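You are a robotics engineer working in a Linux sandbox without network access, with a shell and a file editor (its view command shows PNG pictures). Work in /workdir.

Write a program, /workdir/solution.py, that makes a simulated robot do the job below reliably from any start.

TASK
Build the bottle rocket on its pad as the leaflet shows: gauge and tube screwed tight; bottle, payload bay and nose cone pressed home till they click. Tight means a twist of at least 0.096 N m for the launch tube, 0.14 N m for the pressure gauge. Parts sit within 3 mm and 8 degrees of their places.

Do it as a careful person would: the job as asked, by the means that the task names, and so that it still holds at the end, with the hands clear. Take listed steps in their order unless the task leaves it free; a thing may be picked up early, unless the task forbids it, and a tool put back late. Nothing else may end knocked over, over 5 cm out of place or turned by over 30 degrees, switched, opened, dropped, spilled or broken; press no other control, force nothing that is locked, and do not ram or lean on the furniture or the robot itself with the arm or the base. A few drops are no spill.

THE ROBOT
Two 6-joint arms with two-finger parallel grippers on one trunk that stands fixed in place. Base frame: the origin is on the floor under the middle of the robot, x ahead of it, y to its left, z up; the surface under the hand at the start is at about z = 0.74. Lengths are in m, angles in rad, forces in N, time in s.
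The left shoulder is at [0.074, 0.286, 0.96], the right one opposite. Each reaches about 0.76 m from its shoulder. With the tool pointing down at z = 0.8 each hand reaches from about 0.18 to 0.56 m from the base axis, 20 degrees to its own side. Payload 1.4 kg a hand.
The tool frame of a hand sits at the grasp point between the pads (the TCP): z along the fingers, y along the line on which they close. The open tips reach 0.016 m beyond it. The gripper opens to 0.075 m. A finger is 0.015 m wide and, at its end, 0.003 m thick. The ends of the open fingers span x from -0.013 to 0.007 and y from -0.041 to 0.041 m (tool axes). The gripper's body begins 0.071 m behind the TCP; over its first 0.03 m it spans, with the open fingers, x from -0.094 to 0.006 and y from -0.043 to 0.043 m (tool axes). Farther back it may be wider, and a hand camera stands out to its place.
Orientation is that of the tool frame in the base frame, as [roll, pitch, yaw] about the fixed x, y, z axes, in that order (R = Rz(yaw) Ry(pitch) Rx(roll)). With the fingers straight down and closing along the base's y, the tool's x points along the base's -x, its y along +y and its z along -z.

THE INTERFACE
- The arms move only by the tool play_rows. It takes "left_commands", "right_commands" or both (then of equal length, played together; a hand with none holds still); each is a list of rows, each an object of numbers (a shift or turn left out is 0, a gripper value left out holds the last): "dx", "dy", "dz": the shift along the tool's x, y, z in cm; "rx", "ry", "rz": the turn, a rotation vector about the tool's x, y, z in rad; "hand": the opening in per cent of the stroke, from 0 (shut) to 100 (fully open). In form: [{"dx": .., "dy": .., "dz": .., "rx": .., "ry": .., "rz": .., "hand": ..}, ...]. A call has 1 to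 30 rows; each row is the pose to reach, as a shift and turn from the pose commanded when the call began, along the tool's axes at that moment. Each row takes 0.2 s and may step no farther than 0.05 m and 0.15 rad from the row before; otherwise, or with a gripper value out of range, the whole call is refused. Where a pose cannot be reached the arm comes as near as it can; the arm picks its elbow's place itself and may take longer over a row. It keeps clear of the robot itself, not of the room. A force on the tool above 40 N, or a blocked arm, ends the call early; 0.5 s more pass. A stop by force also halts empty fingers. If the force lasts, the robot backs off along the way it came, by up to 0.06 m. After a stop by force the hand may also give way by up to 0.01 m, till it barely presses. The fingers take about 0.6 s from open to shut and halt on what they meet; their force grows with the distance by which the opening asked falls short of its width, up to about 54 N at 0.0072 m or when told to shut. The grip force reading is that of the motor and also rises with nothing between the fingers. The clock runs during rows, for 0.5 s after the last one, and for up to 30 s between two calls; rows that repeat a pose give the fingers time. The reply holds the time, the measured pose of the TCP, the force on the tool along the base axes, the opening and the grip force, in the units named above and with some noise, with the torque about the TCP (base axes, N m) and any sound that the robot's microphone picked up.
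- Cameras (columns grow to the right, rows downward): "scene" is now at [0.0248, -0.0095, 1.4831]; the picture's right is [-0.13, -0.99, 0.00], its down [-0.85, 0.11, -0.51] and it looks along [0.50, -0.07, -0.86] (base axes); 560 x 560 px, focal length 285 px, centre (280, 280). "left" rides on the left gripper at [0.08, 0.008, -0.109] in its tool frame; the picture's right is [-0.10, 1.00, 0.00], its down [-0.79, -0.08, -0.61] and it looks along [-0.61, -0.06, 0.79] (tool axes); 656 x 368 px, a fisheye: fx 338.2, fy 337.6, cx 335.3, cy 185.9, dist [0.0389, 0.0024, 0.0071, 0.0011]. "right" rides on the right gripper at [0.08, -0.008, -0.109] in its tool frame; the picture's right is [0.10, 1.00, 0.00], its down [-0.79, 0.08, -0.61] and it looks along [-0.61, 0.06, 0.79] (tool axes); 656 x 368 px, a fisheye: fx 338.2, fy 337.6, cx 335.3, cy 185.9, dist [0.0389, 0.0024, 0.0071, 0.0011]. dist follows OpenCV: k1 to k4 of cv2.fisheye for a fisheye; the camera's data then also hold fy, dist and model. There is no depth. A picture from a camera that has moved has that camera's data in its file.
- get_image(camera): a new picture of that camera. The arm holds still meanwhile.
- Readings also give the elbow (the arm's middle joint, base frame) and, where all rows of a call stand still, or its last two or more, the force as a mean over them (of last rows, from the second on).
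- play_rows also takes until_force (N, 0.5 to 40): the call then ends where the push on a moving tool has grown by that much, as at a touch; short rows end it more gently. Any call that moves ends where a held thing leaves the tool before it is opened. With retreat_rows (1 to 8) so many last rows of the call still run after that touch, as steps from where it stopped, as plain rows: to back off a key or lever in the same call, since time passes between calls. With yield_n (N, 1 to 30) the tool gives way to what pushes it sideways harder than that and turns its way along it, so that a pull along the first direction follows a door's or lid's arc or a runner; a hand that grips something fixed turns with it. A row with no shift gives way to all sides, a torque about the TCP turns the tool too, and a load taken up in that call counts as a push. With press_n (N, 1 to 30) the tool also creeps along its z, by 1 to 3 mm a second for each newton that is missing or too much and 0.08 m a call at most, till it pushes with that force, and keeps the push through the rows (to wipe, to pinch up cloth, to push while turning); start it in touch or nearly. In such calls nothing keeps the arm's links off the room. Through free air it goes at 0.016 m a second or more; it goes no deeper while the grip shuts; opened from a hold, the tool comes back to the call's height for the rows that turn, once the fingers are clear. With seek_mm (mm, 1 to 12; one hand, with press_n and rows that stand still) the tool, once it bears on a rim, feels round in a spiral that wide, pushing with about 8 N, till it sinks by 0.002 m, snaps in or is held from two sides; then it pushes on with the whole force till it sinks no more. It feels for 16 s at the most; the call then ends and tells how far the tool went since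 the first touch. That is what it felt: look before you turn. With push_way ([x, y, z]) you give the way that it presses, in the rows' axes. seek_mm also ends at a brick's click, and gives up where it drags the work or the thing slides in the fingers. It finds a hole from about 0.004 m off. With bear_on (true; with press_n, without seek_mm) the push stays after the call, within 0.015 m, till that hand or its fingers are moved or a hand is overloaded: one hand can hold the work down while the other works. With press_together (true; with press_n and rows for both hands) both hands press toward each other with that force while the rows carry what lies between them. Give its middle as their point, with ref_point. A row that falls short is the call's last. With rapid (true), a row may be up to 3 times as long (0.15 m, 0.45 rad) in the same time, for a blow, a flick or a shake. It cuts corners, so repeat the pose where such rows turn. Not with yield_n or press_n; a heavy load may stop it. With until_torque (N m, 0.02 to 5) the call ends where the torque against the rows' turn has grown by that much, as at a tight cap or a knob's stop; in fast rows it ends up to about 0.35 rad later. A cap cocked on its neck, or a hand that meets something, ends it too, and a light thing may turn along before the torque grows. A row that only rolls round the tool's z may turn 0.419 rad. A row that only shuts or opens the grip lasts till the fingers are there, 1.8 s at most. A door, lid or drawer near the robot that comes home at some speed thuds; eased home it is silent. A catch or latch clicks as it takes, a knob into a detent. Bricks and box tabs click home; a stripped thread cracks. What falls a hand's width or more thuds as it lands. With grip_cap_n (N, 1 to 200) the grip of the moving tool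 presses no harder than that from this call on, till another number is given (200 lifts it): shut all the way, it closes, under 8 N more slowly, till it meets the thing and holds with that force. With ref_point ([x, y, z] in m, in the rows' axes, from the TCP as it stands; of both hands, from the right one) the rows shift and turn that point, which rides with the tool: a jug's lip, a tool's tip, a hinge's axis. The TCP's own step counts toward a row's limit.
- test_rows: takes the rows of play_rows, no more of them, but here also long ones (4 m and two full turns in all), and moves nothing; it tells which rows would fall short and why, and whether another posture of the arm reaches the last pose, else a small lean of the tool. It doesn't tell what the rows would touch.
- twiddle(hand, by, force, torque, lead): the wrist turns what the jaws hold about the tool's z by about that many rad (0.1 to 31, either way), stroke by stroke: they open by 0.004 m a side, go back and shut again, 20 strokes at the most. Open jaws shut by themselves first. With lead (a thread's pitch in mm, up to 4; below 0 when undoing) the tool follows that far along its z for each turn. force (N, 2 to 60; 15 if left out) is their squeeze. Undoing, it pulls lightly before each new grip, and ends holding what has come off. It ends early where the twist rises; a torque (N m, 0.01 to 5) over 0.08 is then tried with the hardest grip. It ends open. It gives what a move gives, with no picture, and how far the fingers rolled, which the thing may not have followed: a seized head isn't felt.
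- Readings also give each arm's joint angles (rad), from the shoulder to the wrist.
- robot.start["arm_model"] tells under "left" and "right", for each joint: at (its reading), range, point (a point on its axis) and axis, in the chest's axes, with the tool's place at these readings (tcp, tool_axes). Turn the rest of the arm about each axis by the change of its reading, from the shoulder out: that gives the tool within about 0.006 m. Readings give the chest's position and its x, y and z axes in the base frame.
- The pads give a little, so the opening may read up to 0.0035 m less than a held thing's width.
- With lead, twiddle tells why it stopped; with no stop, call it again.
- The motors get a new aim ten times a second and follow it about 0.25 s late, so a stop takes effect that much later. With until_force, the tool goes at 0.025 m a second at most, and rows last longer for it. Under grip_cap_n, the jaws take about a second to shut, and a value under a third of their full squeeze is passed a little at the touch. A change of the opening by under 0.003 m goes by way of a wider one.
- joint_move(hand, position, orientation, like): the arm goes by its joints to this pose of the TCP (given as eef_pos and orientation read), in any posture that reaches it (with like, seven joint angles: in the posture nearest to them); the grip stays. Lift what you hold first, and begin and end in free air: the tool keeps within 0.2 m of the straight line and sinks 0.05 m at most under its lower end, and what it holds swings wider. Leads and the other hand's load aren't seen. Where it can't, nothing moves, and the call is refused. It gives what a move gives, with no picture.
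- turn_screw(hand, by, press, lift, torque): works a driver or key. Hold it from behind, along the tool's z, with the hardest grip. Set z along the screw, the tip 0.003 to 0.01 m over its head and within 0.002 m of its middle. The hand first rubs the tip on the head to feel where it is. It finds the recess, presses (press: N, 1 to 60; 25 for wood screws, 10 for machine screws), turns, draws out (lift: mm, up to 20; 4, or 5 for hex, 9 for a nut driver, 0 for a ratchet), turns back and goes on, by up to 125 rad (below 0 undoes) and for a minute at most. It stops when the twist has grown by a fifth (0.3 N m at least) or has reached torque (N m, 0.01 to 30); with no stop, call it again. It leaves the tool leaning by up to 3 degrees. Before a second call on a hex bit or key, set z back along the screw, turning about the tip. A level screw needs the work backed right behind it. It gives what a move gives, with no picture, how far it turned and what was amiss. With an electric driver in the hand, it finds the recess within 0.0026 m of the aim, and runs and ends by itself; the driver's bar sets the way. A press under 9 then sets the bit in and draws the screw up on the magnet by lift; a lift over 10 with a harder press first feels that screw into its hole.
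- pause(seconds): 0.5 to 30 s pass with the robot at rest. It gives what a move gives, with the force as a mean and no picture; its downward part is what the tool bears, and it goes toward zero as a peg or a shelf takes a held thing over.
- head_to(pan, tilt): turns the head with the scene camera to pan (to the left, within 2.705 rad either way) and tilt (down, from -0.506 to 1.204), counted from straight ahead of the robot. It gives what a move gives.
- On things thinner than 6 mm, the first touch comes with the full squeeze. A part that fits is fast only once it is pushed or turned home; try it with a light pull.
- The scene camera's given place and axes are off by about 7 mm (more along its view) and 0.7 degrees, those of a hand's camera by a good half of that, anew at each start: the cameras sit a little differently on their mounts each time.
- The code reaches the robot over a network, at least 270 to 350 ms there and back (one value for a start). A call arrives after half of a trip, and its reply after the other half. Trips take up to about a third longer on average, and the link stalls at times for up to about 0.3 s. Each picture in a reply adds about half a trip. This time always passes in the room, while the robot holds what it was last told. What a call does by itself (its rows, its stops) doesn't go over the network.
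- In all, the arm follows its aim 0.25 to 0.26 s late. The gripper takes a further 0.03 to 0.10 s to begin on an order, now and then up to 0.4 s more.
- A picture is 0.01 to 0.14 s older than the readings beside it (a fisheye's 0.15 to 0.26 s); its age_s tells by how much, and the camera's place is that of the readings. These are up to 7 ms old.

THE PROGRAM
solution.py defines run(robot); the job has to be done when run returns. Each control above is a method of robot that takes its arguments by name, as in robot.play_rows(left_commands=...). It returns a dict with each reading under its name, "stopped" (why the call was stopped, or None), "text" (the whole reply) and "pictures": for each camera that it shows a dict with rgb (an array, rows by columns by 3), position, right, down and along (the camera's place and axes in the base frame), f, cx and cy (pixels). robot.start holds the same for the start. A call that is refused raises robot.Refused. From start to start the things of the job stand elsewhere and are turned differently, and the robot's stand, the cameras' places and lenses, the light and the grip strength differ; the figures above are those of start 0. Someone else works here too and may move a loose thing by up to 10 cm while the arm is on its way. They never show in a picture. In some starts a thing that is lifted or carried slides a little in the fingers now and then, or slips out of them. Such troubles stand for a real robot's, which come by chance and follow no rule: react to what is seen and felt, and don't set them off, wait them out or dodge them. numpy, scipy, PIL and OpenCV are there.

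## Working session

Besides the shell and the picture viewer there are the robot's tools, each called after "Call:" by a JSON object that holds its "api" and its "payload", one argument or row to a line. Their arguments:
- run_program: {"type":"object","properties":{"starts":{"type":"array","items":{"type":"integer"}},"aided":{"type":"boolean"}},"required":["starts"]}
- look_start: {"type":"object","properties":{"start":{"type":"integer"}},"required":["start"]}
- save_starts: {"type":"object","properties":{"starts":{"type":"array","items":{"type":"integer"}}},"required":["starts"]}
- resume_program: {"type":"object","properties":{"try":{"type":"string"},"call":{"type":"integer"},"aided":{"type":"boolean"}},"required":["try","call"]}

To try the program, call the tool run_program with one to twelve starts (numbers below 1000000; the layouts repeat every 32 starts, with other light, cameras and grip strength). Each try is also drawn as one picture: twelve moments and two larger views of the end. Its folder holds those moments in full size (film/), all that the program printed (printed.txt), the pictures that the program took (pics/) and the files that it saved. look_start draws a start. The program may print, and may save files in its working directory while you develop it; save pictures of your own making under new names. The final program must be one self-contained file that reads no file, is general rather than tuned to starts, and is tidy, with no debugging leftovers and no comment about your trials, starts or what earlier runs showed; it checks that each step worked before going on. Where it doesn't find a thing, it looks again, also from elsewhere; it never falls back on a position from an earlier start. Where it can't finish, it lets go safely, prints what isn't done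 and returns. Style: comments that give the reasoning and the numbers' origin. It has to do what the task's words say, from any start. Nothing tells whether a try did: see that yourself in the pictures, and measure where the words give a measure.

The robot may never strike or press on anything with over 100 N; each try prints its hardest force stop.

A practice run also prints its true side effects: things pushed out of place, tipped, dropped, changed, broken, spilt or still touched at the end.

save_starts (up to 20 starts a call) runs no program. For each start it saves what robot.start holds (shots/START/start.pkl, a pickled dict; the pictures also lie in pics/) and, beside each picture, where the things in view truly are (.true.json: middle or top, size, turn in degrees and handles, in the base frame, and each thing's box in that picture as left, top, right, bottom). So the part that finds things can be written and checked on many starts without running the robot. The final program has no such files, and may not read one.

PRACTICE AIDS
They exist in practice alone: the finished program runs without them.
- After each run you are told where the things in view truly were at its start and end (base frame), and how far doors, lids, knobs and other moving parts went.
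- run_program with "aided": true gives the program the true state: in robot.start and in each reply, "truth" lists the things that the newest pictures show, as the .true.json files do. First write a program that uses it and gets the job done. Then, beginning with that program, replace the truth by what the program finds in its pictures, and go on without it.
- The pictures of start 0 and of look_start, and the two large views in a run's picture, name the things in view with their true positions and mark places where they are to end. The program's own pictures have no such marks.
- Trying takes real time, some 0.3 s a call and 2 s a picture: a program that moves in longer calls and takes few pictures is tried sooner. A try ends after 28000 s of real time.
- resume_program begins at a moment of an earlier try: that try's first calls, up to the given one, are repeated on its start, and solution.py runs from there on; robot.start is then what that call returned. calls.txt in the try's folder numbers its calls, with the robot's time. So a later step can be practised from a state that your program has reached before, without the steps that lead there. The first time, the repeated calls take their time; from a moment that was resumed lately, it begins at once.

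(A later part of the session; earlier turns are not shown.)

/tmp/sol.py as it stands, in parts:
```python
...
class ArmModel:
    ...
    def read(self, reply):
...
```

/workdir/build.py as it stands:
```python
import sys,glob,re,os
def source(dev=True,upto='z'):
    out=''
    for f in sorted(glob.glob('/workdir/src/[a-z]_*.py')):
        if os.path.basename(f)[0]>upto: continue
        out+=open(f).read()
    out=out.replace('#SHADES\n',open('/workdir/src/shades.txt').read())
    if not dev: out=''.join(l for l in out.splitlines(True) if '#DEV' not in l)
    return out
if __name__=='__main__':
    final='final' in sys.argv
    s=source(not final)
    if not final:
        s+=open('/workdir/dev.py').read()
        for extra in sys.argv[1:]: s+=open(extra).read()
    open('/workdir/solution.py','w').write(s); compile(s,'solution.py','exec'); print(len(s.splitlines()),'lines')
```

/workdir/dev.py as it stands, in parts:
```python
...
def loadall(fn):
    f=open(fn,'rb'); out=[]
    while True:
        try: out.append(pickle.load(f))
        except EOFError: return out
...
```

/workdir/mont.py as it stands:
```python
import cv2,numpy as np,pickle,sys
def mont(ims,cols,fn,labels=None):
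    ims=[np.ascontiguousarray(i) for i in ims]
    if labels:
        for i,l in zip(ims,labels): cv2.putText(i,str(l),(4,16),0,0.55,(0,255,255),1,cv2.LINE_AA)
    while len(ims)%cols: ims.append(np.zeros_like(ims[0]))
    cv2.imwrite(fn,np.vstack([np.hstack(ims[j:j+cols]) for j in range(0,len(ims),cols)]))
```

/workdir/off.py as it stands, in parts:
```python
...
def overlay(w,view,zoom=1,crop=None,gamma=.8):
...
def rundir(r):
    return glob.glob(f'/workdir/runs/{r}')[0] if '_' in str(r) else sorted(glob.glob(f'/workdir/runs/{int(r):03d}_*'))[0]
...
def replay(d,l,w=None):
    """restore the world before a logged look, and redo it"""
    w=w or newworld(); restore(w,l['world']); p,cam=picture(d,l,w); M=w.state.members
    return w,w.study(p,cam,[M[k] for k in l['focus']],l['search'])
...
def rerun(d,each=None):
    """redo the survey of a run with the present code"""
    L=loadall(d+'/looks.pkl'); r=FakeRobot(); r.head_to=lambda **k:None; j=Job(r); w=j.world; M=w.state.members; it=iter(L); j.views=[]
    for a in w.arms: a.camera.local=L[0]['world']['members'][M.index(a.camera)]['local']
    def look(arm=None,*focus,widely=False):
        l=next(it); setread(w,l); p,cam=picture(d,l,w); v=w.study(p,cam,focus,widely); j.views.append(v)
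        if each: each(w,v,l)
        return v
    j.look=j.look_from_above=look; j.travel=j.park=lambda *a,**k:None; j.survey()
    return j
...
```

```bash
cd /workdir; grep -v "^   \[" runs/027_start4/printed.txt | grep -v "look l" | sed -n '8,60p' | cut -c1-120; echo; grep -v "^   \[" runs/027_start9/printed.txt | grep  "stroke\|TROUBLE\|total\|height\|===\|confirm" | awk '{printf "%s; ", $0} /total/{printf "\n"}' | cut -c1-200 | head -70
```

```text
[54]   t 3.5 h 6.0 off [-0.2  0.4  0.   0.2  0.   0. ] F [0.3 0.9 1.8]
[55]   t -6.0 h 5.1 off [-0.1  0.5  0.   0.   0.1 -0. ] F [-1.3  2.8  5.1]
[55] mark
[55] === screw gauge
[56] stroke -2.61 of -2.62 M [-7.  3.  1.] F [-2.   0.7  3.5] lag 13
[64] look r | gauge 0.66 e[-5.5 -0.2 -0. ] t1/0
[69] look r | gauge 0.61 e[-5.4 -0.2  0.1] t1/0
[74] stroke -3.13 of -3.14 M [-4.  5.  9.] F [1.4 0.  1.4] lag 9
[74] total 0.50
[77] look r | gauge 0.66 e[-5.3 -0.7  0.4] t1/0
[77] height 3.9
[83] stroke -3.13 of -3.14 M [-2.  0.  5.] F [1.9 1.6 0.9] lag 9
[83] total 1.00
[86] look r | gauge 0.64 e[-5.3 -0.5  0.4] t1/0
[86] height 2.9
[90] stroke -3.13 of -3.14 M [-15.  33.   6.] F [ 4.9  3.7 -0.1] lag 4
[90] total 1.49
[93] look r | gauge 0.62 e[-5.3 -0.4  0.6] t1/0
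[93] height 2.1
[101] stroke -3.13 of -3.14 M [-4. 11.  3.] F [-0.7 -0.2  1.5] lag 12
[101] total 1.99
[104] look r | gauge 0.60 e[-5.3 -0.3  0.6] t1/0
[104] height 1.1
[109] stroke -3.12 of -3.14 M [-12.  18.   5.] F [3.3 2.4 0.4] lag 12
[109] total 2.49
[112] look r | gauge 0.62 e[-5.3 -0.5  0.6] t1/0
[112] height 0.1
[116] stroke -0.40 of -3.14 M [  2.  -4. -12.] F [-0.1  0.7  0.1] lag 0
[117]   step -0.438 -0.414 M [ 3.  0. 17.] F [-3.2 -3.3  0.8] lag 25
[118]   step -0.458 -0.425 M [ 6. -5. 26.] F [ 3.8  1.2 -0.1] lag 29
[119]   step -0.478 -0.444 M [ 9. -4. 29.] F [3.7 1.7 0.3] lag 30
[120]   step -0.498 -0.463 M [ 8. 14. 26.] F [-3.7 -3.6  0.4] lag 32
[121]   step -0.518 -0.482 M [ 6. -5. 20.] F [2.  1.7 0.1] lag 36
[122]   step -0.538 -0.500 M [ 2. 19. 25.] F [-0.8 -1.2  0.2] lag 36
[123]   step -0.558 -0.519 M [-4. 24. 25.] F [-0.1 -1.7 -0.6] lag 36
[124]   step -0.578 -0.540 M [ 1. 13. 28.] F [ 1.8 -0.2 -0.3] lag 35
[125]   step -0.598 -0.557 M [-18.  28.  23.] F [5.6 4.7 0.3] lag 41
[126]   step -0.618 -0.581 M [-8.  2. 29.] F [-0.6 -1.8  0.1] lag 39
[127]   step -0.638 -0.602 M [14. -6. 32.] F [-3.7 -4.6  1.3] lag 36
[128]   step -0.658 -0.612 M [ 1.  2. 40.] F [ 0.  -2.3  0.7] lag 44
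[129]   step -0.678 -0.617 M [-5. 15. 48.] F [-1.1 -2.1 -0.8] lag 57
[129] total 2.59
[132] look r | gauge 0.62 e[-5.3 -0.4  0.4] t1/0
[132] height -0.1
[137] stroke -0.01 of -3.14 M [  2.  -2. -19.] F [-0.1  0.3  1.2] lag 0
[138]   step -0.054 -0.022 M [ 6.  0. 21.] F [ 0.1 -1.5  0.5] lag 31
[139]   step -0.074 -0.035 M [ 7. -9. 24.] F [-1.9 -1.4 -0.1] lag 38
[140]   step -0.094 -0.056 M [ 10. -11.  23.] F [-2.1 -2.4  0.7] lag 38
[141]   step -0.114 -0.075 M [ 0.  1. 33.] F [-1.8 -1.9 -1.3] lag 38
[142]   step -0.134 -0.082 M [-2. 11. 27.] F [ 3.3  1.7 -0.3] lag 48
[142] total 2.60
[145] look r | gauge 0.69 e[-5.4 -0.9  0.8] t0/0
[145] confirm gauge [ 0.2 -0.   0.4] lean 0.4

[29] === gauge; [179] === screw gauge; [180] stroke -0.52 of -0.52 M [ 1. -5.  4.] F [-13.5   4.3   1.8] lag 13; [199] stroke -1.05 of -1.05 M [-4. -9.  4.] F [-7.7  2.1 -1.1] lag 5; [199] total 0.17;
[202] height 5.4; [208] stroke -1.03 of -1.05 M [-8. 13.  6.] F [-0.3  0.1 -0.7] lag 14; [208] total 0.33; 
[211] height 5.2; [215] stroke -1.05 of -1.05 M [-9. -6.  6.] F [-6.   1.7 -0.5] lag 6; [215] total 0.50; 
[218] height 4.4; [225] stroke -1.04 of -1.05 M [-2.  5.  5.] F [-5.5  0.8  0.6] lag 10; [225] total 0.66; 
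[228] height 4.7; [235] stroke -1.03 of -1.05 M [-1.  8.  3.] F [-3.3  0.7 -0.1] lag 14; [235] total 0.83; 
[238] height 6.2; [241] stroke -1.04 of -1.05 M [-3.  3.  7.] F [ 1.7 -0.4 -1.7] lag 7; [241] total 0.99; 
[244] height 3.8; [248] stroke -1.04 of -1.05 M [-3.  1.  6.] F [-6.1  2.4  0.6] lag 2; [248] total 1.16; 
[251] height 3.2; [255] stroke -1.04 of -1.05 M [-8. -6.  9.] F [-9.9  4.   0.2] lag 6; [255] total 1.32; 
[258] height 1.2; [263] stroke -1.03 of -1.05 M [-1. -3.  7.] F [-0.6 -0.2 -1.5] lag 10; [263] total 1.49; 
[266] height 2.8; [273] stroke -1.04 of -1.05 M [-17.  14.  10.] F [ 1.8 -1.1 -1.3] lag 15; [273] total 1.65; 
[276] height 2.3; [283] stroke -1.04 of -1.05 M [-10.  -6.  11.] F [-11.1   4.2   1.9] lag 12; [283] total 1.82; 
[286] height 4.0; [290] stroke -1.04 of -1.05 M [-5. -6. 10.] F [-6.2  1.1  0.3] lag 7; [290] total 1.99; 
[293] height 1.6; [296] stroke -1.04 of -1.05 M [-1. -1.  6.] F [-4.7  1.8  0.8] lag 10; [296] total 2.15; 
[299] height 1.1; [302] stroke -1.03 of -1.05 M [-15.  -4.   6.] F [-12.8   5.    2.5] lag 17; [302] total 2.32; 
[305] height 0.4; [312] stroke -1.04 of -1.05 M [24. -6. 12.] F [ 7.7 -2.5  0.2] lag 10; [312] total 2.48; 
[315] height -0.6; [320] stroke -1.04 of -1.05 M [-2. -9.  4.] F [-6.8  2.7  0.9] lag 7; [320] total 2.65; 
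[323] height -0.1; [327] stroke -1.04 of -1.05 M [ -2. -14.  11.] F [-13.7   4.8   2.3] lag 12; [327] total 2.81; 
[330] height -0.3; [333] stroke -0.90 of -1.05 M [ 5. -7. -9.] F [ 1.7 -0.8  1. ] lag 0; [342] total 2.98; 
[345] height -0.5; [351] stroke -0.02 of -1.05 M [ -3. -13. -17.] F [-4.   2.7  0.6] lag 0; [353] total 2.99; 
[356] confirm gauge [ 0.1  0.  -0.2] lean 0.1; [356] === tube; [388] === screw tube; [389] stroke -1.91 of -1.92 M [11.  0. 11.] F [-8.9  1.2  1.1] lag 26; [404] stroke -1.92 of -1.92 M [-8. -3. 10.] 
[407] height 2.7; [411] stroke -1.91 of -1.92 M [ -1. -15.  12.] F [-9.3  3.4  0. ] lag 17; [411] total 0.61; 
[414] height -1.1; [417] stroke -1.91 of -1.92 M [2. 6. 2.] F [-4.4  1.4  0.1] lag 27; [417] total 0.91; 
[420] height 0.8; [423] stroke -1.91 of -1.92 M [4. 4. 6.] F [ 6.  -2.   1.2] lag 20; [423] total 1.22; 
[426] height 0.1; [429] stroke -1.91 of -1.92 M [ -4. -12.  16.] F [-9.7  3.9  0. ] lag 21; [429] total 1.52; 
[432] height -1.0; [435] stroke -1.01 of -1.92 M [  3.   8. -19.] F [ 1.  -0.9 -0.4] lag 0; [467] total 1.78; 
[470] height -1.3; [474] stroke -0.04 of -1.92 M [ -5.  -4. -13.] F [-3.9  3.8 -1.5] lag 0; [547] total 2.05; 
[550] height -1.4; [554] stroke -0.05 of -1.92 M [ -1.  -2. -15.] F [-3.9  5.2 -1.6] lag 0; [616] total 2.30; 
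[619] height 0.4; [622] stroke -0.05 of -1.92 M [  1.   2. -17.] F [-4.1  5.1 -1.8] lag 0; [678] total 2.50; 
[681] height 0.4; [688] stroke -0.04 of -1.92 M [ -2.  -5. -11.] F [-3.6  5.2 -0.2] lag 0; [773] total 2.82; 
[776] height -1.3; [779] stroke -0.04 of -1.92 M [ -3.  -3. -11.] F [-2.7  2.1 -1.3] lag 0; [854] total 3.07; 
[857] height -1.3; [864] stroke -0.05 of -1.92 M [  3.  -1. -13.] F [-4.2  5.3 -0.3] lag 0; [948] total 3.39; 
[951] height 0.7; [957] stroke -0.04 of -1.92 M [  2.  -4. -11.] F [-2.5  3.2 -1.7] lag 0; [1016] total 3.59; 
[1019] height -1.2; [1025] stroke -0.10 of -1.92 M [11. -2. -6.] F [-0.8  1.4 -0.4] lag 0; [1064] total 3.74; 
[1067] height 0.4; [1072] stroke -0.04 of -1.92 M [  3.  -4. -13.] F [-4.   5.6 -1. ] lag 0; [1076] total 3.75; 
[1079] confirm tube [0.2 0.7 0.9] lean 0.7; [1079] === seal; [1117] TROUBLE the seal does not go in; [1118] === seal; [1140] TROUBLE the seal does not go in; [1141] === seal; [1162] TROUBLE the seal d
```

```bash
cd /workdir && cat >> off.py <<'EOF'
def show(r,ns,out='v/a.png',cols=2,after=True,zoom=1,crop=None):
    d=rundir(r); L=loadall(d+'/looks.pkl'); ims=[]
    for l in L:
        if l['n'] in ns:
            w,v=replay(d,l); im=overlay(w,v,zoom,crop); im=cv2.resize(im,(656,368)) if im.shape[0]==560 and not crop else im
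            cv2.putText(im,str(l['n']),(5,20),0,.6,(0,255,0),2); ims.append(im)
    ims+=[ims[0]*0]*(-len(ims)%cols)
    cv2.imwrite(out,np.vstack([np.hstack(ims[k:k+cols]) for k in range(0,len(ims),cols)]))
EOF
cat > sh.py <<'EOF'
exec(open('/workdir/off.py').read())
a=sys.argv; o=dict(x.split('=') for x in a[3:])
show(a[1],[int(x) for x in a[2].split(',')],cols=int(o.get('cols',2)),zoom=float(o.get('zoom',1)),crop=eval(o.get('crop','None')))
EOF
export OMP_NUM_THREADS=1 OPENBLAS_NUM_THREADS=1; python3 sh.py 027_start4 168,180
```

```text
(no output)
```

View /workdir/v/a.png

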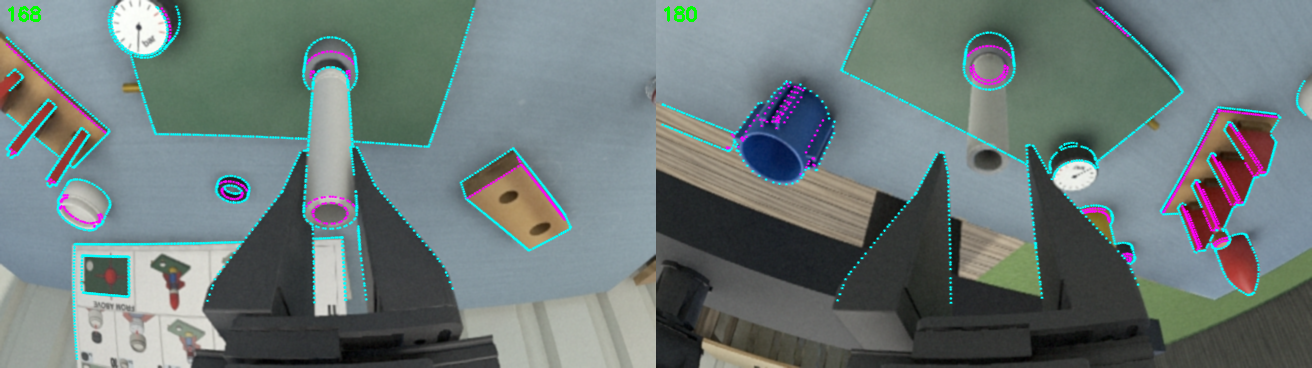

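```bash
cd /workdir && for d in runs/024_* runs/026_* runs/027_*; do echo $d $(ls -l --time-style=+%T $d/pics/000_scene.png $d/calls.txt $d/film.png $d/looks.pkl 2>/dev/null| awk '{print $6}') $(ls -lt --time-style=+%T $d/pics | sed -n '2p;$p' | awk '{print $6}'); done; nproc; grep -v "^   \[" runs/027_start9/printed.txt | sed -n '/^\[435\]/,/^\[484\]/p' | cut -c1-110 | head -50
```

```text
runs/024_start1 00:00:00 00:00:00 18:53:24 00:00:00 00:00:00 00:00:00
runs/024_start11 00:00:00 00:00:00 18:54:21 00:00:00 00:00:00 00:00:00
runs/024_start14 00:00:00 00:00:00 18:53:22 00:00:00 00:00:00 00:00:00
runs/024_start17 00:00:00 00:00:00 18:53:47 00:00:00 00:00:00 00:00:00
runs/024_start22 00:00:00 00:00:00 18:53:49 00:00:00 00:00:00 00:00:00
runs/024_start23 00:00:00 00:00:00 18:53:24 00:00:00 00:00:00 00:00:00
runs/024_start24 00:00:00 00:00:00 18:53:51 00:00:00 00:00:00 00:00:00
runs/024_start28 00:00:00 00:00:00 18:53:51 00:00:00 00:00:00 00:00:00
runs/024_start5 00:00:00 00:00:00 18:54:27 00:00:00 00:00:00 00:00:00
runs/024_start9 00:00:00 00:00:00 18:53:17 00:00:00 00:00:00 00:00:00
runs/026_start4 00:00:00 00:00:00 19:43:23 00:00:00 00:00:00 00:00:00
runs/027_start4 00:00:00 00:00:00 19:55:26 00:00:00 00:00:00 00:00:00
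runs/027_start9 00:00:00 00:00:00 20:17:15 00:00:00 00:00:00 00:00:00
2
[435] stroke -1.01 of -1.92 M [  3.   8. -19.] F [ 1.  -0.9 -0.4] lag 0
[436]   step -1.046 -1.028 M [ 4.  3. 19.] F [-0.1 -0.7  0.2] lag 19
[437]   step -1.066 -1.038 M [-6. -7. 21.] F [-1.2  0.3 -0.4] lag 26
[438]   step -1.086 -1.061 M [-11.  -6.  15.] F [-3.8  1.   0.5] lag 23
[439]   step -1.106 -1.081 M [-1.  0. 16.] F [ 0.1 -0.3 -0.4] lag 25
[440]   step -1.126 -1.099 M [-4.  1. 19.] F [-2.1 -0.9 -1.6] lag 25
[441]   step -1.146 -1.116 M [-2.  5. 17.] F [-0.7 -0.3  1. ] lag 29
[442]   step -1.166 -1.140 M [ -1. -12.  24.] F [-7.2  2.4  0.1] lag 25
[443]   step -1.186 -1.157 M [-7.  0. 20.] F [-2.   0.  -0.4] lag 28
[444]   step -1.206 -1.182 M [-11.   3.  21.] F [-2.  -0.1 -0.1] lag 23
[445]   step -1.226 -1.201 M [-8. -5. 19.] F [-4.5  1.7  0.2] lag 24
[446]   step -1.246 -1.216 M [-6.  7. 18.] F [-1.2 -0.5 -0.3] lag 29
[447]   step -1.266 -1.239 M [-10.  -2.  19.] F [-1.2  0.2 -1.5] lag 27
[448]   step -1.286 -1.255 M [-6.  1. 18.] F [-1.5 -0.6 -0.5] lag 31
[449]   step -1.306 -1.284 M [-4.  0. 17.] F [-7.8  2.2  0.1] lag 24
[450]   step -1.326 -1.304 M [-2. -1. 12.] F [-2.  -0.2  0.5] lag 23
[451]   step -1.346 -1.324 M [-3. -4. 23.] F [-6.3  2.1 -0.1] lag 24
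[452]   step -1.366 -1.346 M [ 0.  0. 21.] F [ 0.4 -1.2  0.2] lag 22
[453]   step -1.386 -1.366 M [-8.  1. 13.] F [-1.2  0.2  0. ] lag 22
[454]   step -1.406 -1.391 M [-3.  1. 12.] F [-3.2  0.6 -0.9] lag 18
[455]   step -1.426 -1.408 M [-3.  7.  9.] F [ 1.5 -1.4 -0.4] lag 23
[456]   step -1.446 -1.429 M [ 1. -7. 16.] F [-7.1  2.9  0.3] lag 20
[457]   step -1.466 -1.449 M [ 6. 11. 14.] F [ 5.7 -3.6  0.3] lag 20
[458]   step -1.486 -1.472 M [ 0. -7. 18.] F [-8.2  2.1  0.3] lag 16
[459]   step -1.506 -1.489 M [-2. -1. 12.] F [-1.6  0.6 -0.4] lag 19
[460]   step -1.526 -1.503 M [-3.  7. 10.] F [-1.2  0.1 -0.5] lag 26
[461]   step -1.546 -1.530 M [-5. -5. 18.] F [-1.2  1.5  0.3] lag 21
[462]   step -1.566 -1.542 M [-6.  1. 15.] F [-2.   0.   0.4] lag 27
[463]   step -1.586 -1.565 M [-5.  0. 15.] F [-1.8  0.9 -0.8] lag 26
[464]   step -1.606 -1.585 M [ 0.  0. 28.] F [-0.9  0.1  0.4] lag 24
[465]   step -1.626 -1.605 M [-4.  3. 15.] F [-3.1  1.1 -0.9] lag 25
[466]   step -1.646 -1.620 M [-5.  1. 18.] F [-2.3  0.7  0.3] lag 32
[467]   step -1.666 -1.638 M [-5.  4. 13.] F [-0.4  0.4 -0.4] lag 34
[467] total 1.78
[470] look l | tube 0.55 e[ 4.8  5.  -1.8] t0/0
[470] height -1.3
[474] stroke -0.04 of -1.92 M [ -5.  -4. -13.] F [-3.9  3.8 -1.5] lag 0
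[475]   step -0.082 -0.064 M [ 9. 10. 28.] F [ 4.5 -5.6  1.3] lag 13
[476]   step -0.122 -0.098 M [ 5.  7. 15.] F [ 1.4 -2.6  2. ] lag 20
[477]   step -0.142 -0.117 M [ 6.  5. 17.] F [ 2.  -2.7  2. ] lag 22
[478]   step -0.162 -0.136 M [-2. -3. 16.] F [-2.9  2.3  2.2] lag 21
[479]   step -0.182 -0.155 M [ 0. -3. 16.] F [-1.5  0.   1. ] lag 21
[480]   step -0.202 -0.184 M [ 1.  7. 24.] F [ 4.5 -4.4  0.8] lag 12
[481]   step -0.242 -0.220 M [2. 5. 7.] F [ 2.1 -0.7  2.1] lag 16
[482]   step -0.262 -0.245 M [ 9.  9. 14.] F [ 4.9 -5.3  1.9] lag 11
[483]   step -0.302 -0.279 M [ 5. 11.  7.] F [ 4.2 -4.2  1.6] lag 16
[484]   step -0.322 -0.300 M [ 8. 10. 16.] F [ 4.  -4.2  0.2] lag 15
```

```bash
cd /workdir && grep -v "^   \[" runs/027_start9/printed.txt | sed -n '1,/^\[180\]/p' | cut -c1-130 | awk 'NR<40 || /TROUBLE|lower|look/' | head -60;  grep -v "^   \[" runs/027_start9/printed.txt | sed -n '/^\[1079\]/,/^\[1120\]/p' | cut -c1-130
```

```text
[29] mark
[29] === gauge
[29] leg 5.0 left tilt 50 goal
[32] look l | gauge 0.77 e[ 3.2  4.8 -0. ] t0/0
[37] look l | gauge 0.69 e[ 3.6  4.8 -0. ] t0/0
[42] look l | gauge 0.62 e[ 3.5  4.9 -0.2] t1/1
[42] leg 4.5 left tilt 49 goal
[44] look l | gauge 0.58 e[ 5.8  6.6 -0.1] t1/0 | stud 0.67
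[48] look l | gauge 0.58 e[ 6.   6.3 -0.2] t0/1 | stud 0.83
[49] lower gauge off [-0.7  0.1  0.   0.1  0.4 -0.1] h 18.1
[50]   t 14.1 h 16.1 off [ 0.4 -0.1  0.   0.1  0.3 -0.1] F [0.3 1.  1.5]
[51]   t 10.1 h 10.9 off [-0.3 -1.3 -0.  -0.1 -0.2 -0.1] F [-7.3  3.1  2.7]
[52]   t 6.1 h 11.1 off [ 0.5  0.2 -0.  -0.1 -0.1  0.1] F [-3.3  0.4  0.2]
[53]   t 2.1 h 10.5 off [ 0.1 -0.5 -0.  -0.1 -0.1  0. ] F [-11.5   5.2   3.9]
[54]   t -1.5 h 10.6 off [ 0.6 -0.6 -0.  -0.2 -0.2  0.1] F [-4.9  1.8  3.3]
[55]   t -1.5 h 10.5 off [ 0.7 -0.4 -0.  -0.2 -0.2  0.1] F [-4.2  2.2  3.1]
[56]   t -1.5 h 10.5 off [ 0.7 -0.4 -0.  -0.2 -0.2  0.1] F [-3.5  1.4  2.7]
[57]   t -1.5 h 10.5 off [ 0.7 -0.4 -0.  -0.2 -0.2  0.1] F [-4.2  0.4  3.2]
[58]   t -1.5 h 10.4 off [ 0.6 -0.4 -0.  -0.2 -0.2  0.1] F [-3.1  1.2  2.7]
[59]   t -1.6 h 10.4 off [ 0.6 -0.5 -0.  -0.2 -0.2  0.1] F [-4.2  1.4  3.2]
[60]   t -1.6 h 10.4 off [ 0.6 -0.5 -0.  -0.2 -0.2  0.1] F [-2.9  0.8  2.7]
[61]   t -1.6 h 10.3 off [ 0.6 -0.5 -0.  -0.2 -0.2  0.1] F [-2.7  1.3  2.8]
[62]   t -1.7 h 10.3 off [ 0.6 -0.5 -0.  -0.2 -0.2  0.1] F [-2.9  1.6  2.6]
[63]   t -1.7 h 10.3 off [ 0.6 -0.6 -0.  -0.2 -0.2  0.1] F [-3.8  1.2  3.7]
[64]   t -1.7 h 10.3 off [ 0.6 -0.6 -0.  -0.2 -0.2  0.1] F [-4.2  2.2  3.5]
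[65]   t -1.7 h 10.2 off [ 0.6 -0.6 -0.  -0.2 -0.2  0.1] F [-2.7  1.2  3. ]
[66]   t -1.8 h 10.2 off [ 0.6 -0.6 -0.  -0.2 -0.3  0.1] F [-2.7  1.5  3.9]
[67]   t -1.8 h 10.2 off [ 0.6 -0.6 -0.  -0.2 -0.3  0.1] F [-3.3  1.4  3.8]
[68]   t -1.8 h 10.2 off [ 0.6 -0.7 -0.  -0.2 -0.3  0.1] F [-3.3  2.   3. ]
[69]   t -1.8 h 10.2 off [ 0.6 -0.7 -0.  -0.2 -0.3  0.1] F [-3.1  1.2  2. ]
[70]   t -1.8 h 10.1 off [ 0.6 -0.7 -0.  -0.2 -0.3  0.1] F [-3.9  1.8  3.5]
[71]   t -1.9 h 10.1 off [ 0.6 -0.7 -0.  -0.2 -0.3  0.1] F [-2.6  2.6  3.1]
[72]   t -1.9 h 10.1 off [ 0.6 -0.7 -0.  -0.2 -0.3  0.1] F [-3.1  1.5  2.7]
[73]   t -1.9 h 10.1 off [ 0.6 -0.7 -0.  -0.2 -0.3  0.1] F [-3.2  2.2  3.4]
[74]   t -1.9 h 10.1 off [ 0.7 -0.7 -0.  -0.2 -0.3  0.1] F [-3.   1.4  2.8]
[75]   t -1.9 h 10.0 off [ 0.7 -0.7 -0.  -0.2 -0.3  0.1] F [-3.8  1.6  3.2]
[76]   t -2.0 h 10.0 off [ 0.7 -0.7 -0.  -0.2 -0.3  0.1] F [-4.   1.6  3.6]
[77]   t -2.0 h 10.0 off [ 0.7 -0.8 -0.  -0.2 -0.3  0.1] F [-3.1  1.7  3.1]
[78]   t -2.0 h 10.0 off [ 0.7 -0.8 -0.  -0.2 -0.3  0.1] F [-4.1  1.7  2.8]
[1079] look l | tube 0.70 e[5.2 4.7 0.5] t1/0
[1079] confirm tube [0.2 0.7 0.9] lean 0.7
[1079] mark
[1079] === seal
[1079] leg 3.1 right tilt 40 goal
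[1082] look r | seal 0.88 e[ 4.1  4.8 -0.3] t0/0
[1091] look r | seal 0.89 e[ 4.3  4.8 -0.3] t0/0
[1099] look r | seal 0.65 e[ 5.8  4.7 -0. ] t3/2
[1099] leg 2.6 right tilt 40 goal
[1101] look r | seal 0.60 e[7.8 6.6 0.7] t0/1 | tube 0.80 e[ 5.6  4.4 -0.2] t0/0
[1105] look r | seal 0.54 e[ 8.6  6.1 -0. ] t0/0 | tube 0.69 e[ 5.6  4.4 -0.1] t0/0
[1107] lower seal off [-0.4  0.5  0.   0.1  0.2  0.1] h 83.6
[1108]   t 79.6 h 81.0 off [ 0.4  0.7 -0.   0.2  0.1  0.1] F [0.5 0.7 1.1]
[1109]   t 75.6 h 79.5 off [ 0.6  0.6 -0.   0.2 -0.3 -0.2] F [5.1 3.  1.5]
[1110]   t 71.6 h 78.6 off [ 1.2  0.4 -0.   0.2 -0.4 -0.2] F [-0.2  0.6  4.6]
[1111]   t 67.6 h 77.7 off [ 1.5  1.3 -0.1  0.5 -0.7 -0.1] F [ 0.3 -0.4  3.2]
[1112]   circle h 77.4 off [ 1.8  1.6 -0.1  0.6 -1.  -0.1] F [-1.2 -0.7  2.4]
[1113]   t 65.4 h 77.3 off [ 1.8  1.8 -0.1  0.6 -1.  -0.1] F [-1.6  0.5  3.2]
[1114]   circle h 76.8 off [ 3.1  2.1 -0.1  0.7 -1.1 -0.1] F [1.1 0.7 3.7]
[1115]   t 64.8 h 76.7 off [ 3.1  2.2 -0.1  0.7 -1.1 -0.1] F [-0.4  0.   3.9]
[1116]   circle h 76.0 off [ 4.2  3.2 -0.1  1.  -1.3  0. ] F [2.2 1.4 4.1]
[1117]   t 64.0 h 76.0 off [ 4.   4.1 -0.1  1.  -1.4  0.1] F [1.7 0.8 2.9]
[1117] TROUBLE the seal does not go in
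[1118] === seal
[1120] look r | seal 0.45 e[ 9.8  7.7 -2.3] t1/5
```

```bash
cd /workdir && grep -i "heard\|crack" runs/027_*/printed.txt | head -3; export OMP_NUM_THREADS=1 OPENBLAS_NUM_THREADS=1; python3 sh.py 027_start9 1091,1099,1105,1120,48,1079 crop=228,60,448,260 zoom=2 cols=3
```

```text
(no output)
```

View /workdir/v/a.png

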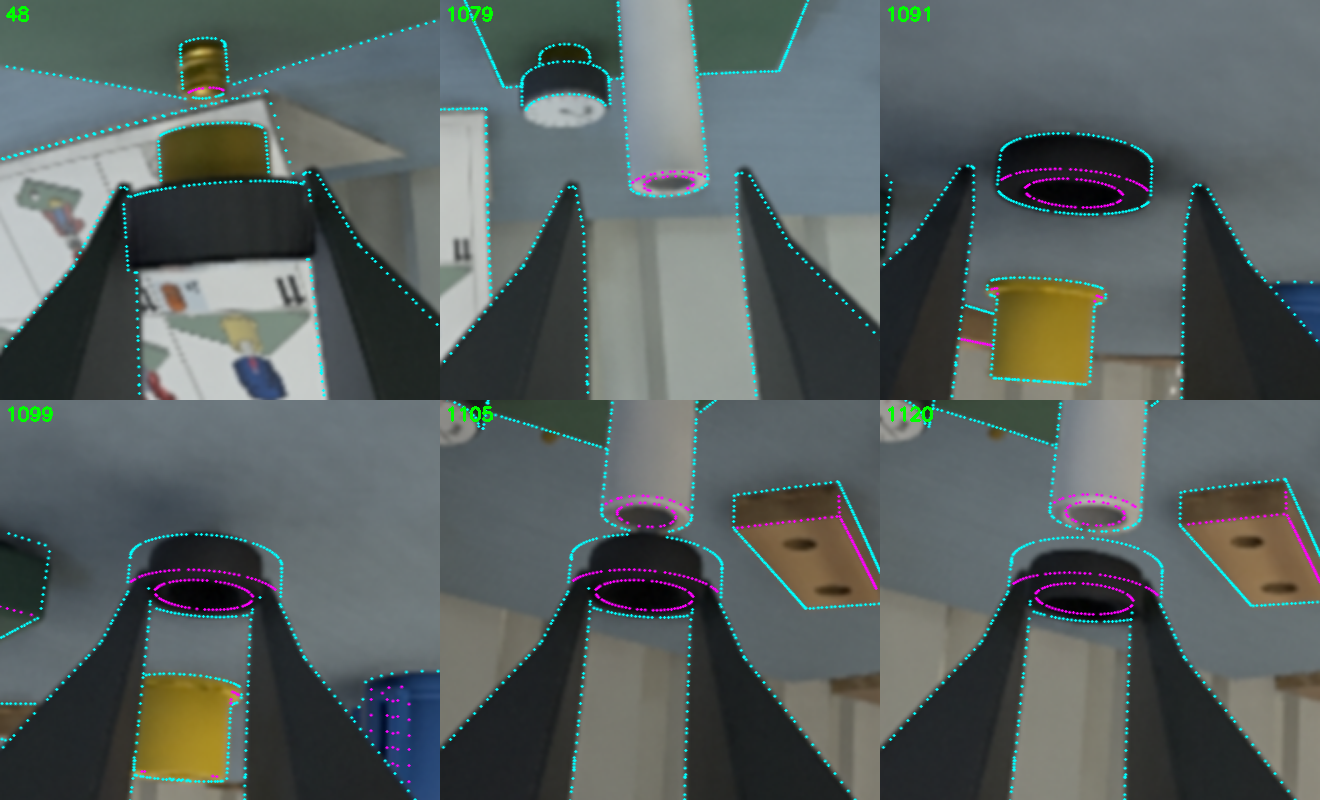

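```bash
cd /workdir && wc -l src/*.py dev.py && cat src/l_hands.py
```

```text
   134 src/a_base.py
   164 src/b_shape.py
   119 src/c_parts.py
    71 src/d_arm_model.py
   176 src/e_world.py
   237 src/f_view.py
   292 src/g_sight.py
   144 src/h_space.py
    92 src/i_arm.py
   226 src/j_plan.py
    85 src/k_scout.py
   169 src/l_hands.py
   223 src/m_job.py
    74 dev.py
  2206 total


# ---------------------------------------------------------------------------
# Taking, lowering, turning and letting go
# ---------------------------------------------------------------------------

@dataclass
class Fit:
    """How a part goes onto its base. Heights are those of its foot over its seat, in m."""
    mouth: float        # where the close fit begins
    clear: float        # where it is above everything
    rests: float = 0    # where it stops when it is only lowered
    push: float = 0.004     # how far beyond that the arm is sent; it gives 0.5 N for each mm


SET_DOWN, INTO_RACK = Fit(0.004, 0.004), Fit(0.009, 0.009)
HOVER = 0.018


class Hands(Scout):
    def __init__(self, robot):
        super().__init__(robot)
        self.grip = None    # the grip that was taken last

    def held(self):
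        return next((thing for thing in self.world.things if thing.parent in self.arms), None)

    def holds(self, thing):
        return abs(thing.parent.gap - self.grip.width) < dict(seal=0.009, fin=0.002).get(thing.kind, 0.003)

    def check_hold(self, thing):
        if not self.holds(thing):
            raise Trouble(f'the {thing.kind} is not well between the fingers'
                          + f' {thing.parent.gap:.4f}' #DEV
                          )

    def take(self, thing, arm, grip, spin):
        """Close the hand on a thing. It is looked at on the way, as it may have been moved."""
        planned = thing.pose()

        def aim(back):
            return spun(thing.pose(), spin) @ grip.pose @ frame([0, 0, -back])

        arm.opening = grip.opening
        self.travel(arm, aim(grip.back))
        for back in (grip.back, 0):
            self.look(arm, thing)
            if not thing.known() or self.world.scores.get(thing, 1) < 0.15:
                if thing.known() and not thing.built:
                    self.world.lose(thing)
                raise Trouble(f'the {thing.kind} is not where it was')
            if norm(offset(planned, thing.pose()) / six(15, 15, 15, 20, 20, 20)) > 1:
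                raise Trouble(f'the {thing.kind} has moved')
            if back:
                arm.settle(aim(back), 0.002, 0.004, 2)
                arm.line(aim(0.012))
                arm.trim(aim(0.012))
            arm.settle(aim(0))
        self.shut(thing, arm, grip, spin)

    def shut(self, thing, arm, grip, spin):
        arm.grip(0, grip.squeeze)
        # The pads centre the thing between them and square it to their faces.
        seen, meant = inv(arm.tool) @ spun(thing.pose(), spin), inv(grip.pose)
        point = carry(meant, grip.point)
        local = shifted(swung(meant, point, rot_y(offset(meant, seen)[4])),
                        (carry(seen, grip.point) - point) * [1, 0, 1])
        for rider in self.world.things:
            if rider.parent is thing:
                rider.local = frame(R=rot_z(-spin)) @ rider.local
        thing.put(arm, local, six(1, 0.4, 1, 0.7, 2, 0.7), point)
        self.grip = grip
        self.check_hold(thing)

    def watch(self, thing, *others):
        """Look at a held thing, which may have slid in the fingers, and at some others."""
        self.check_hold(thing)
        thing.blur(six(0.6, 0.1, 0.6, 0.1, 1, 0.1), carry(thing.local, self.grip.point))
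        self.look(thing.parent, thing, *others)

    def lift(self, thing, height=LIFT):
        arm = thing.parent
        arm.line(shifted(arm.tool, (height + SAG) * UP), 0.01)
        self.watch(thing)

    def lower(self, thing, base, local, fit):
        """Bring a held thing over its seat, which is at local on base, and down into it."""
        arm = thing.parent

        def seat():
            return base.pose() @ local if base else local

        def aim(height):
            return seat() @ frame(height * UP) @ inv(thing.local)

        def height():
            return carry(inv(seat()), thing.place())[2]

        others = [base] * bool(base)
        self.travel(arm, aim(fit.clear + HOVER))
        self.watch(thing, *others)
        if base and not base.known():
            raise Trouble(f'the {base.kind} is not where it was')
        arm.settle(aim(fit.clear + 0.012), 0.002, 0.003)
        for target in np.arange(fit.clear, fit.mouth + 0.012, -0.015):
            arm.line(aim(target))
            arm.trim(aim(target))
        if base:
            arm.settle(aim(fit.mouth + 0.009), 0.0015, 0.003)
            self.watch(thing, base)
            arm.settle(aim(fit.mouth + 0.005), 0.0007, 0.002)
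        target, searches = height(), 0
        note(f'lower {thing.kind} off', offset(aim(height()), arm.tool) / six(*[1] * 6), 'h %.1f' % (height() * 1e3)) #DEV
        while height() > fit.rests + 0.002 or target > fit.rests - fit.push:
            target = max(target - (0.004 if height() > fit.mouth - 0.005 else 0.01), fit.rests - 0.02,
                         min(height() - 0.012, target))
            arm.line(aim(target), 0.008)
            lag = height() - target
            note(f'  t {target * 1e3:.1f} h {height() * 1e3:.1f} off', offset(aim(height()), arm.tool) / six(*[1] * 6), 'F', arm.force) #DEV
            if lag < 0.004:
                arm.trim(aim(height()), 0.6)
            elif lag > 0.009 and height() > fit.rests + 0.002 and (height() > fit.rests + 0.006 or target < fit.rests - 0.016):
                searches += 1
                if searches > 3:
                    raise Trouble(f'the {thing.kind} does not go in')
                self.circle(arm, aim(target), 0.0015 * searches)
                note(f'  circle h {height() * 1e3:.1f} off', offset(aim(height()), arm.tool) / six(*[1] * 6), 'F', arm.force) #DEV

    @staticmethod
    def circle(arm, T, radius):
        """Rub round T, so that a part that stands on a rim finds its way in."""
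        path = [shifted(T, radius * level(a)) for a in np.arange(9) * TURN / 8] + [T]
        if not arm.follow(arm.reach(path), 0.8 * radius):
            raise Trouble(f'the {arm.name} arm was stopped: {arm.stopped}')

    def let_go(self, thing, base, local):
        """Open the hand, draw it back, and see where the thing has come to rest."""
        arm = thing.parent
        arm.ease()
        self.leave(thing, base, local)
        self.draw_back(arm, thing)

    def draw_back(self, arm, thing):
        arm.line(arm.tool @ frame([0, 0, -self.grip.back]), 0.012)
        self.look(arm, thing)

    def leave(self, thing, base, local):
        """Open the hand. The thing is taken to stay upright over its seat, turned as it was held."""
        arm = thing.parent
        there = inv(base.pose() @ local if base else local) @ thing.pose()
        arm.grip(self.grip.opening)
        if base:
            thing.put(base, spun(shifted(local, max(there[2, 3], 0) / 2 * UP), heading(there[:3, 0])),
                      six(0.8, 0.8, 4, 1.5, 1.5, 1.5))
        else:
            thing.put(None, spun(shifted(local, local[:3, :3] @ there[:3, 3] * [1, 1, 0]), heading(there[:3, 0])),
                      six(2, 2, 0.1, 0, 0, 2))

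    @staticmethod
    def arc(arm, start, axis, angle, sink=0.0):
        """The joint readings that swing the tool from start about the z of axis, sinking on the way."""
        shares = np.linspace(0, 1, int(abs(angle) / 0.05) + 2)[1:]
        return arm.reach([shifted(swung(start, axis[:3, 3], rot(axis[:3, 2] * angle * k)), -sink * k * UP)
                          for k in shares])

    @staticmethod
    def turned(start, end, about):
        """The turn about the upright from one pose to another; it is taken to be near about."""
        return wrap(heading((end @ inv(start))[:3, 0]) - about) + about
```

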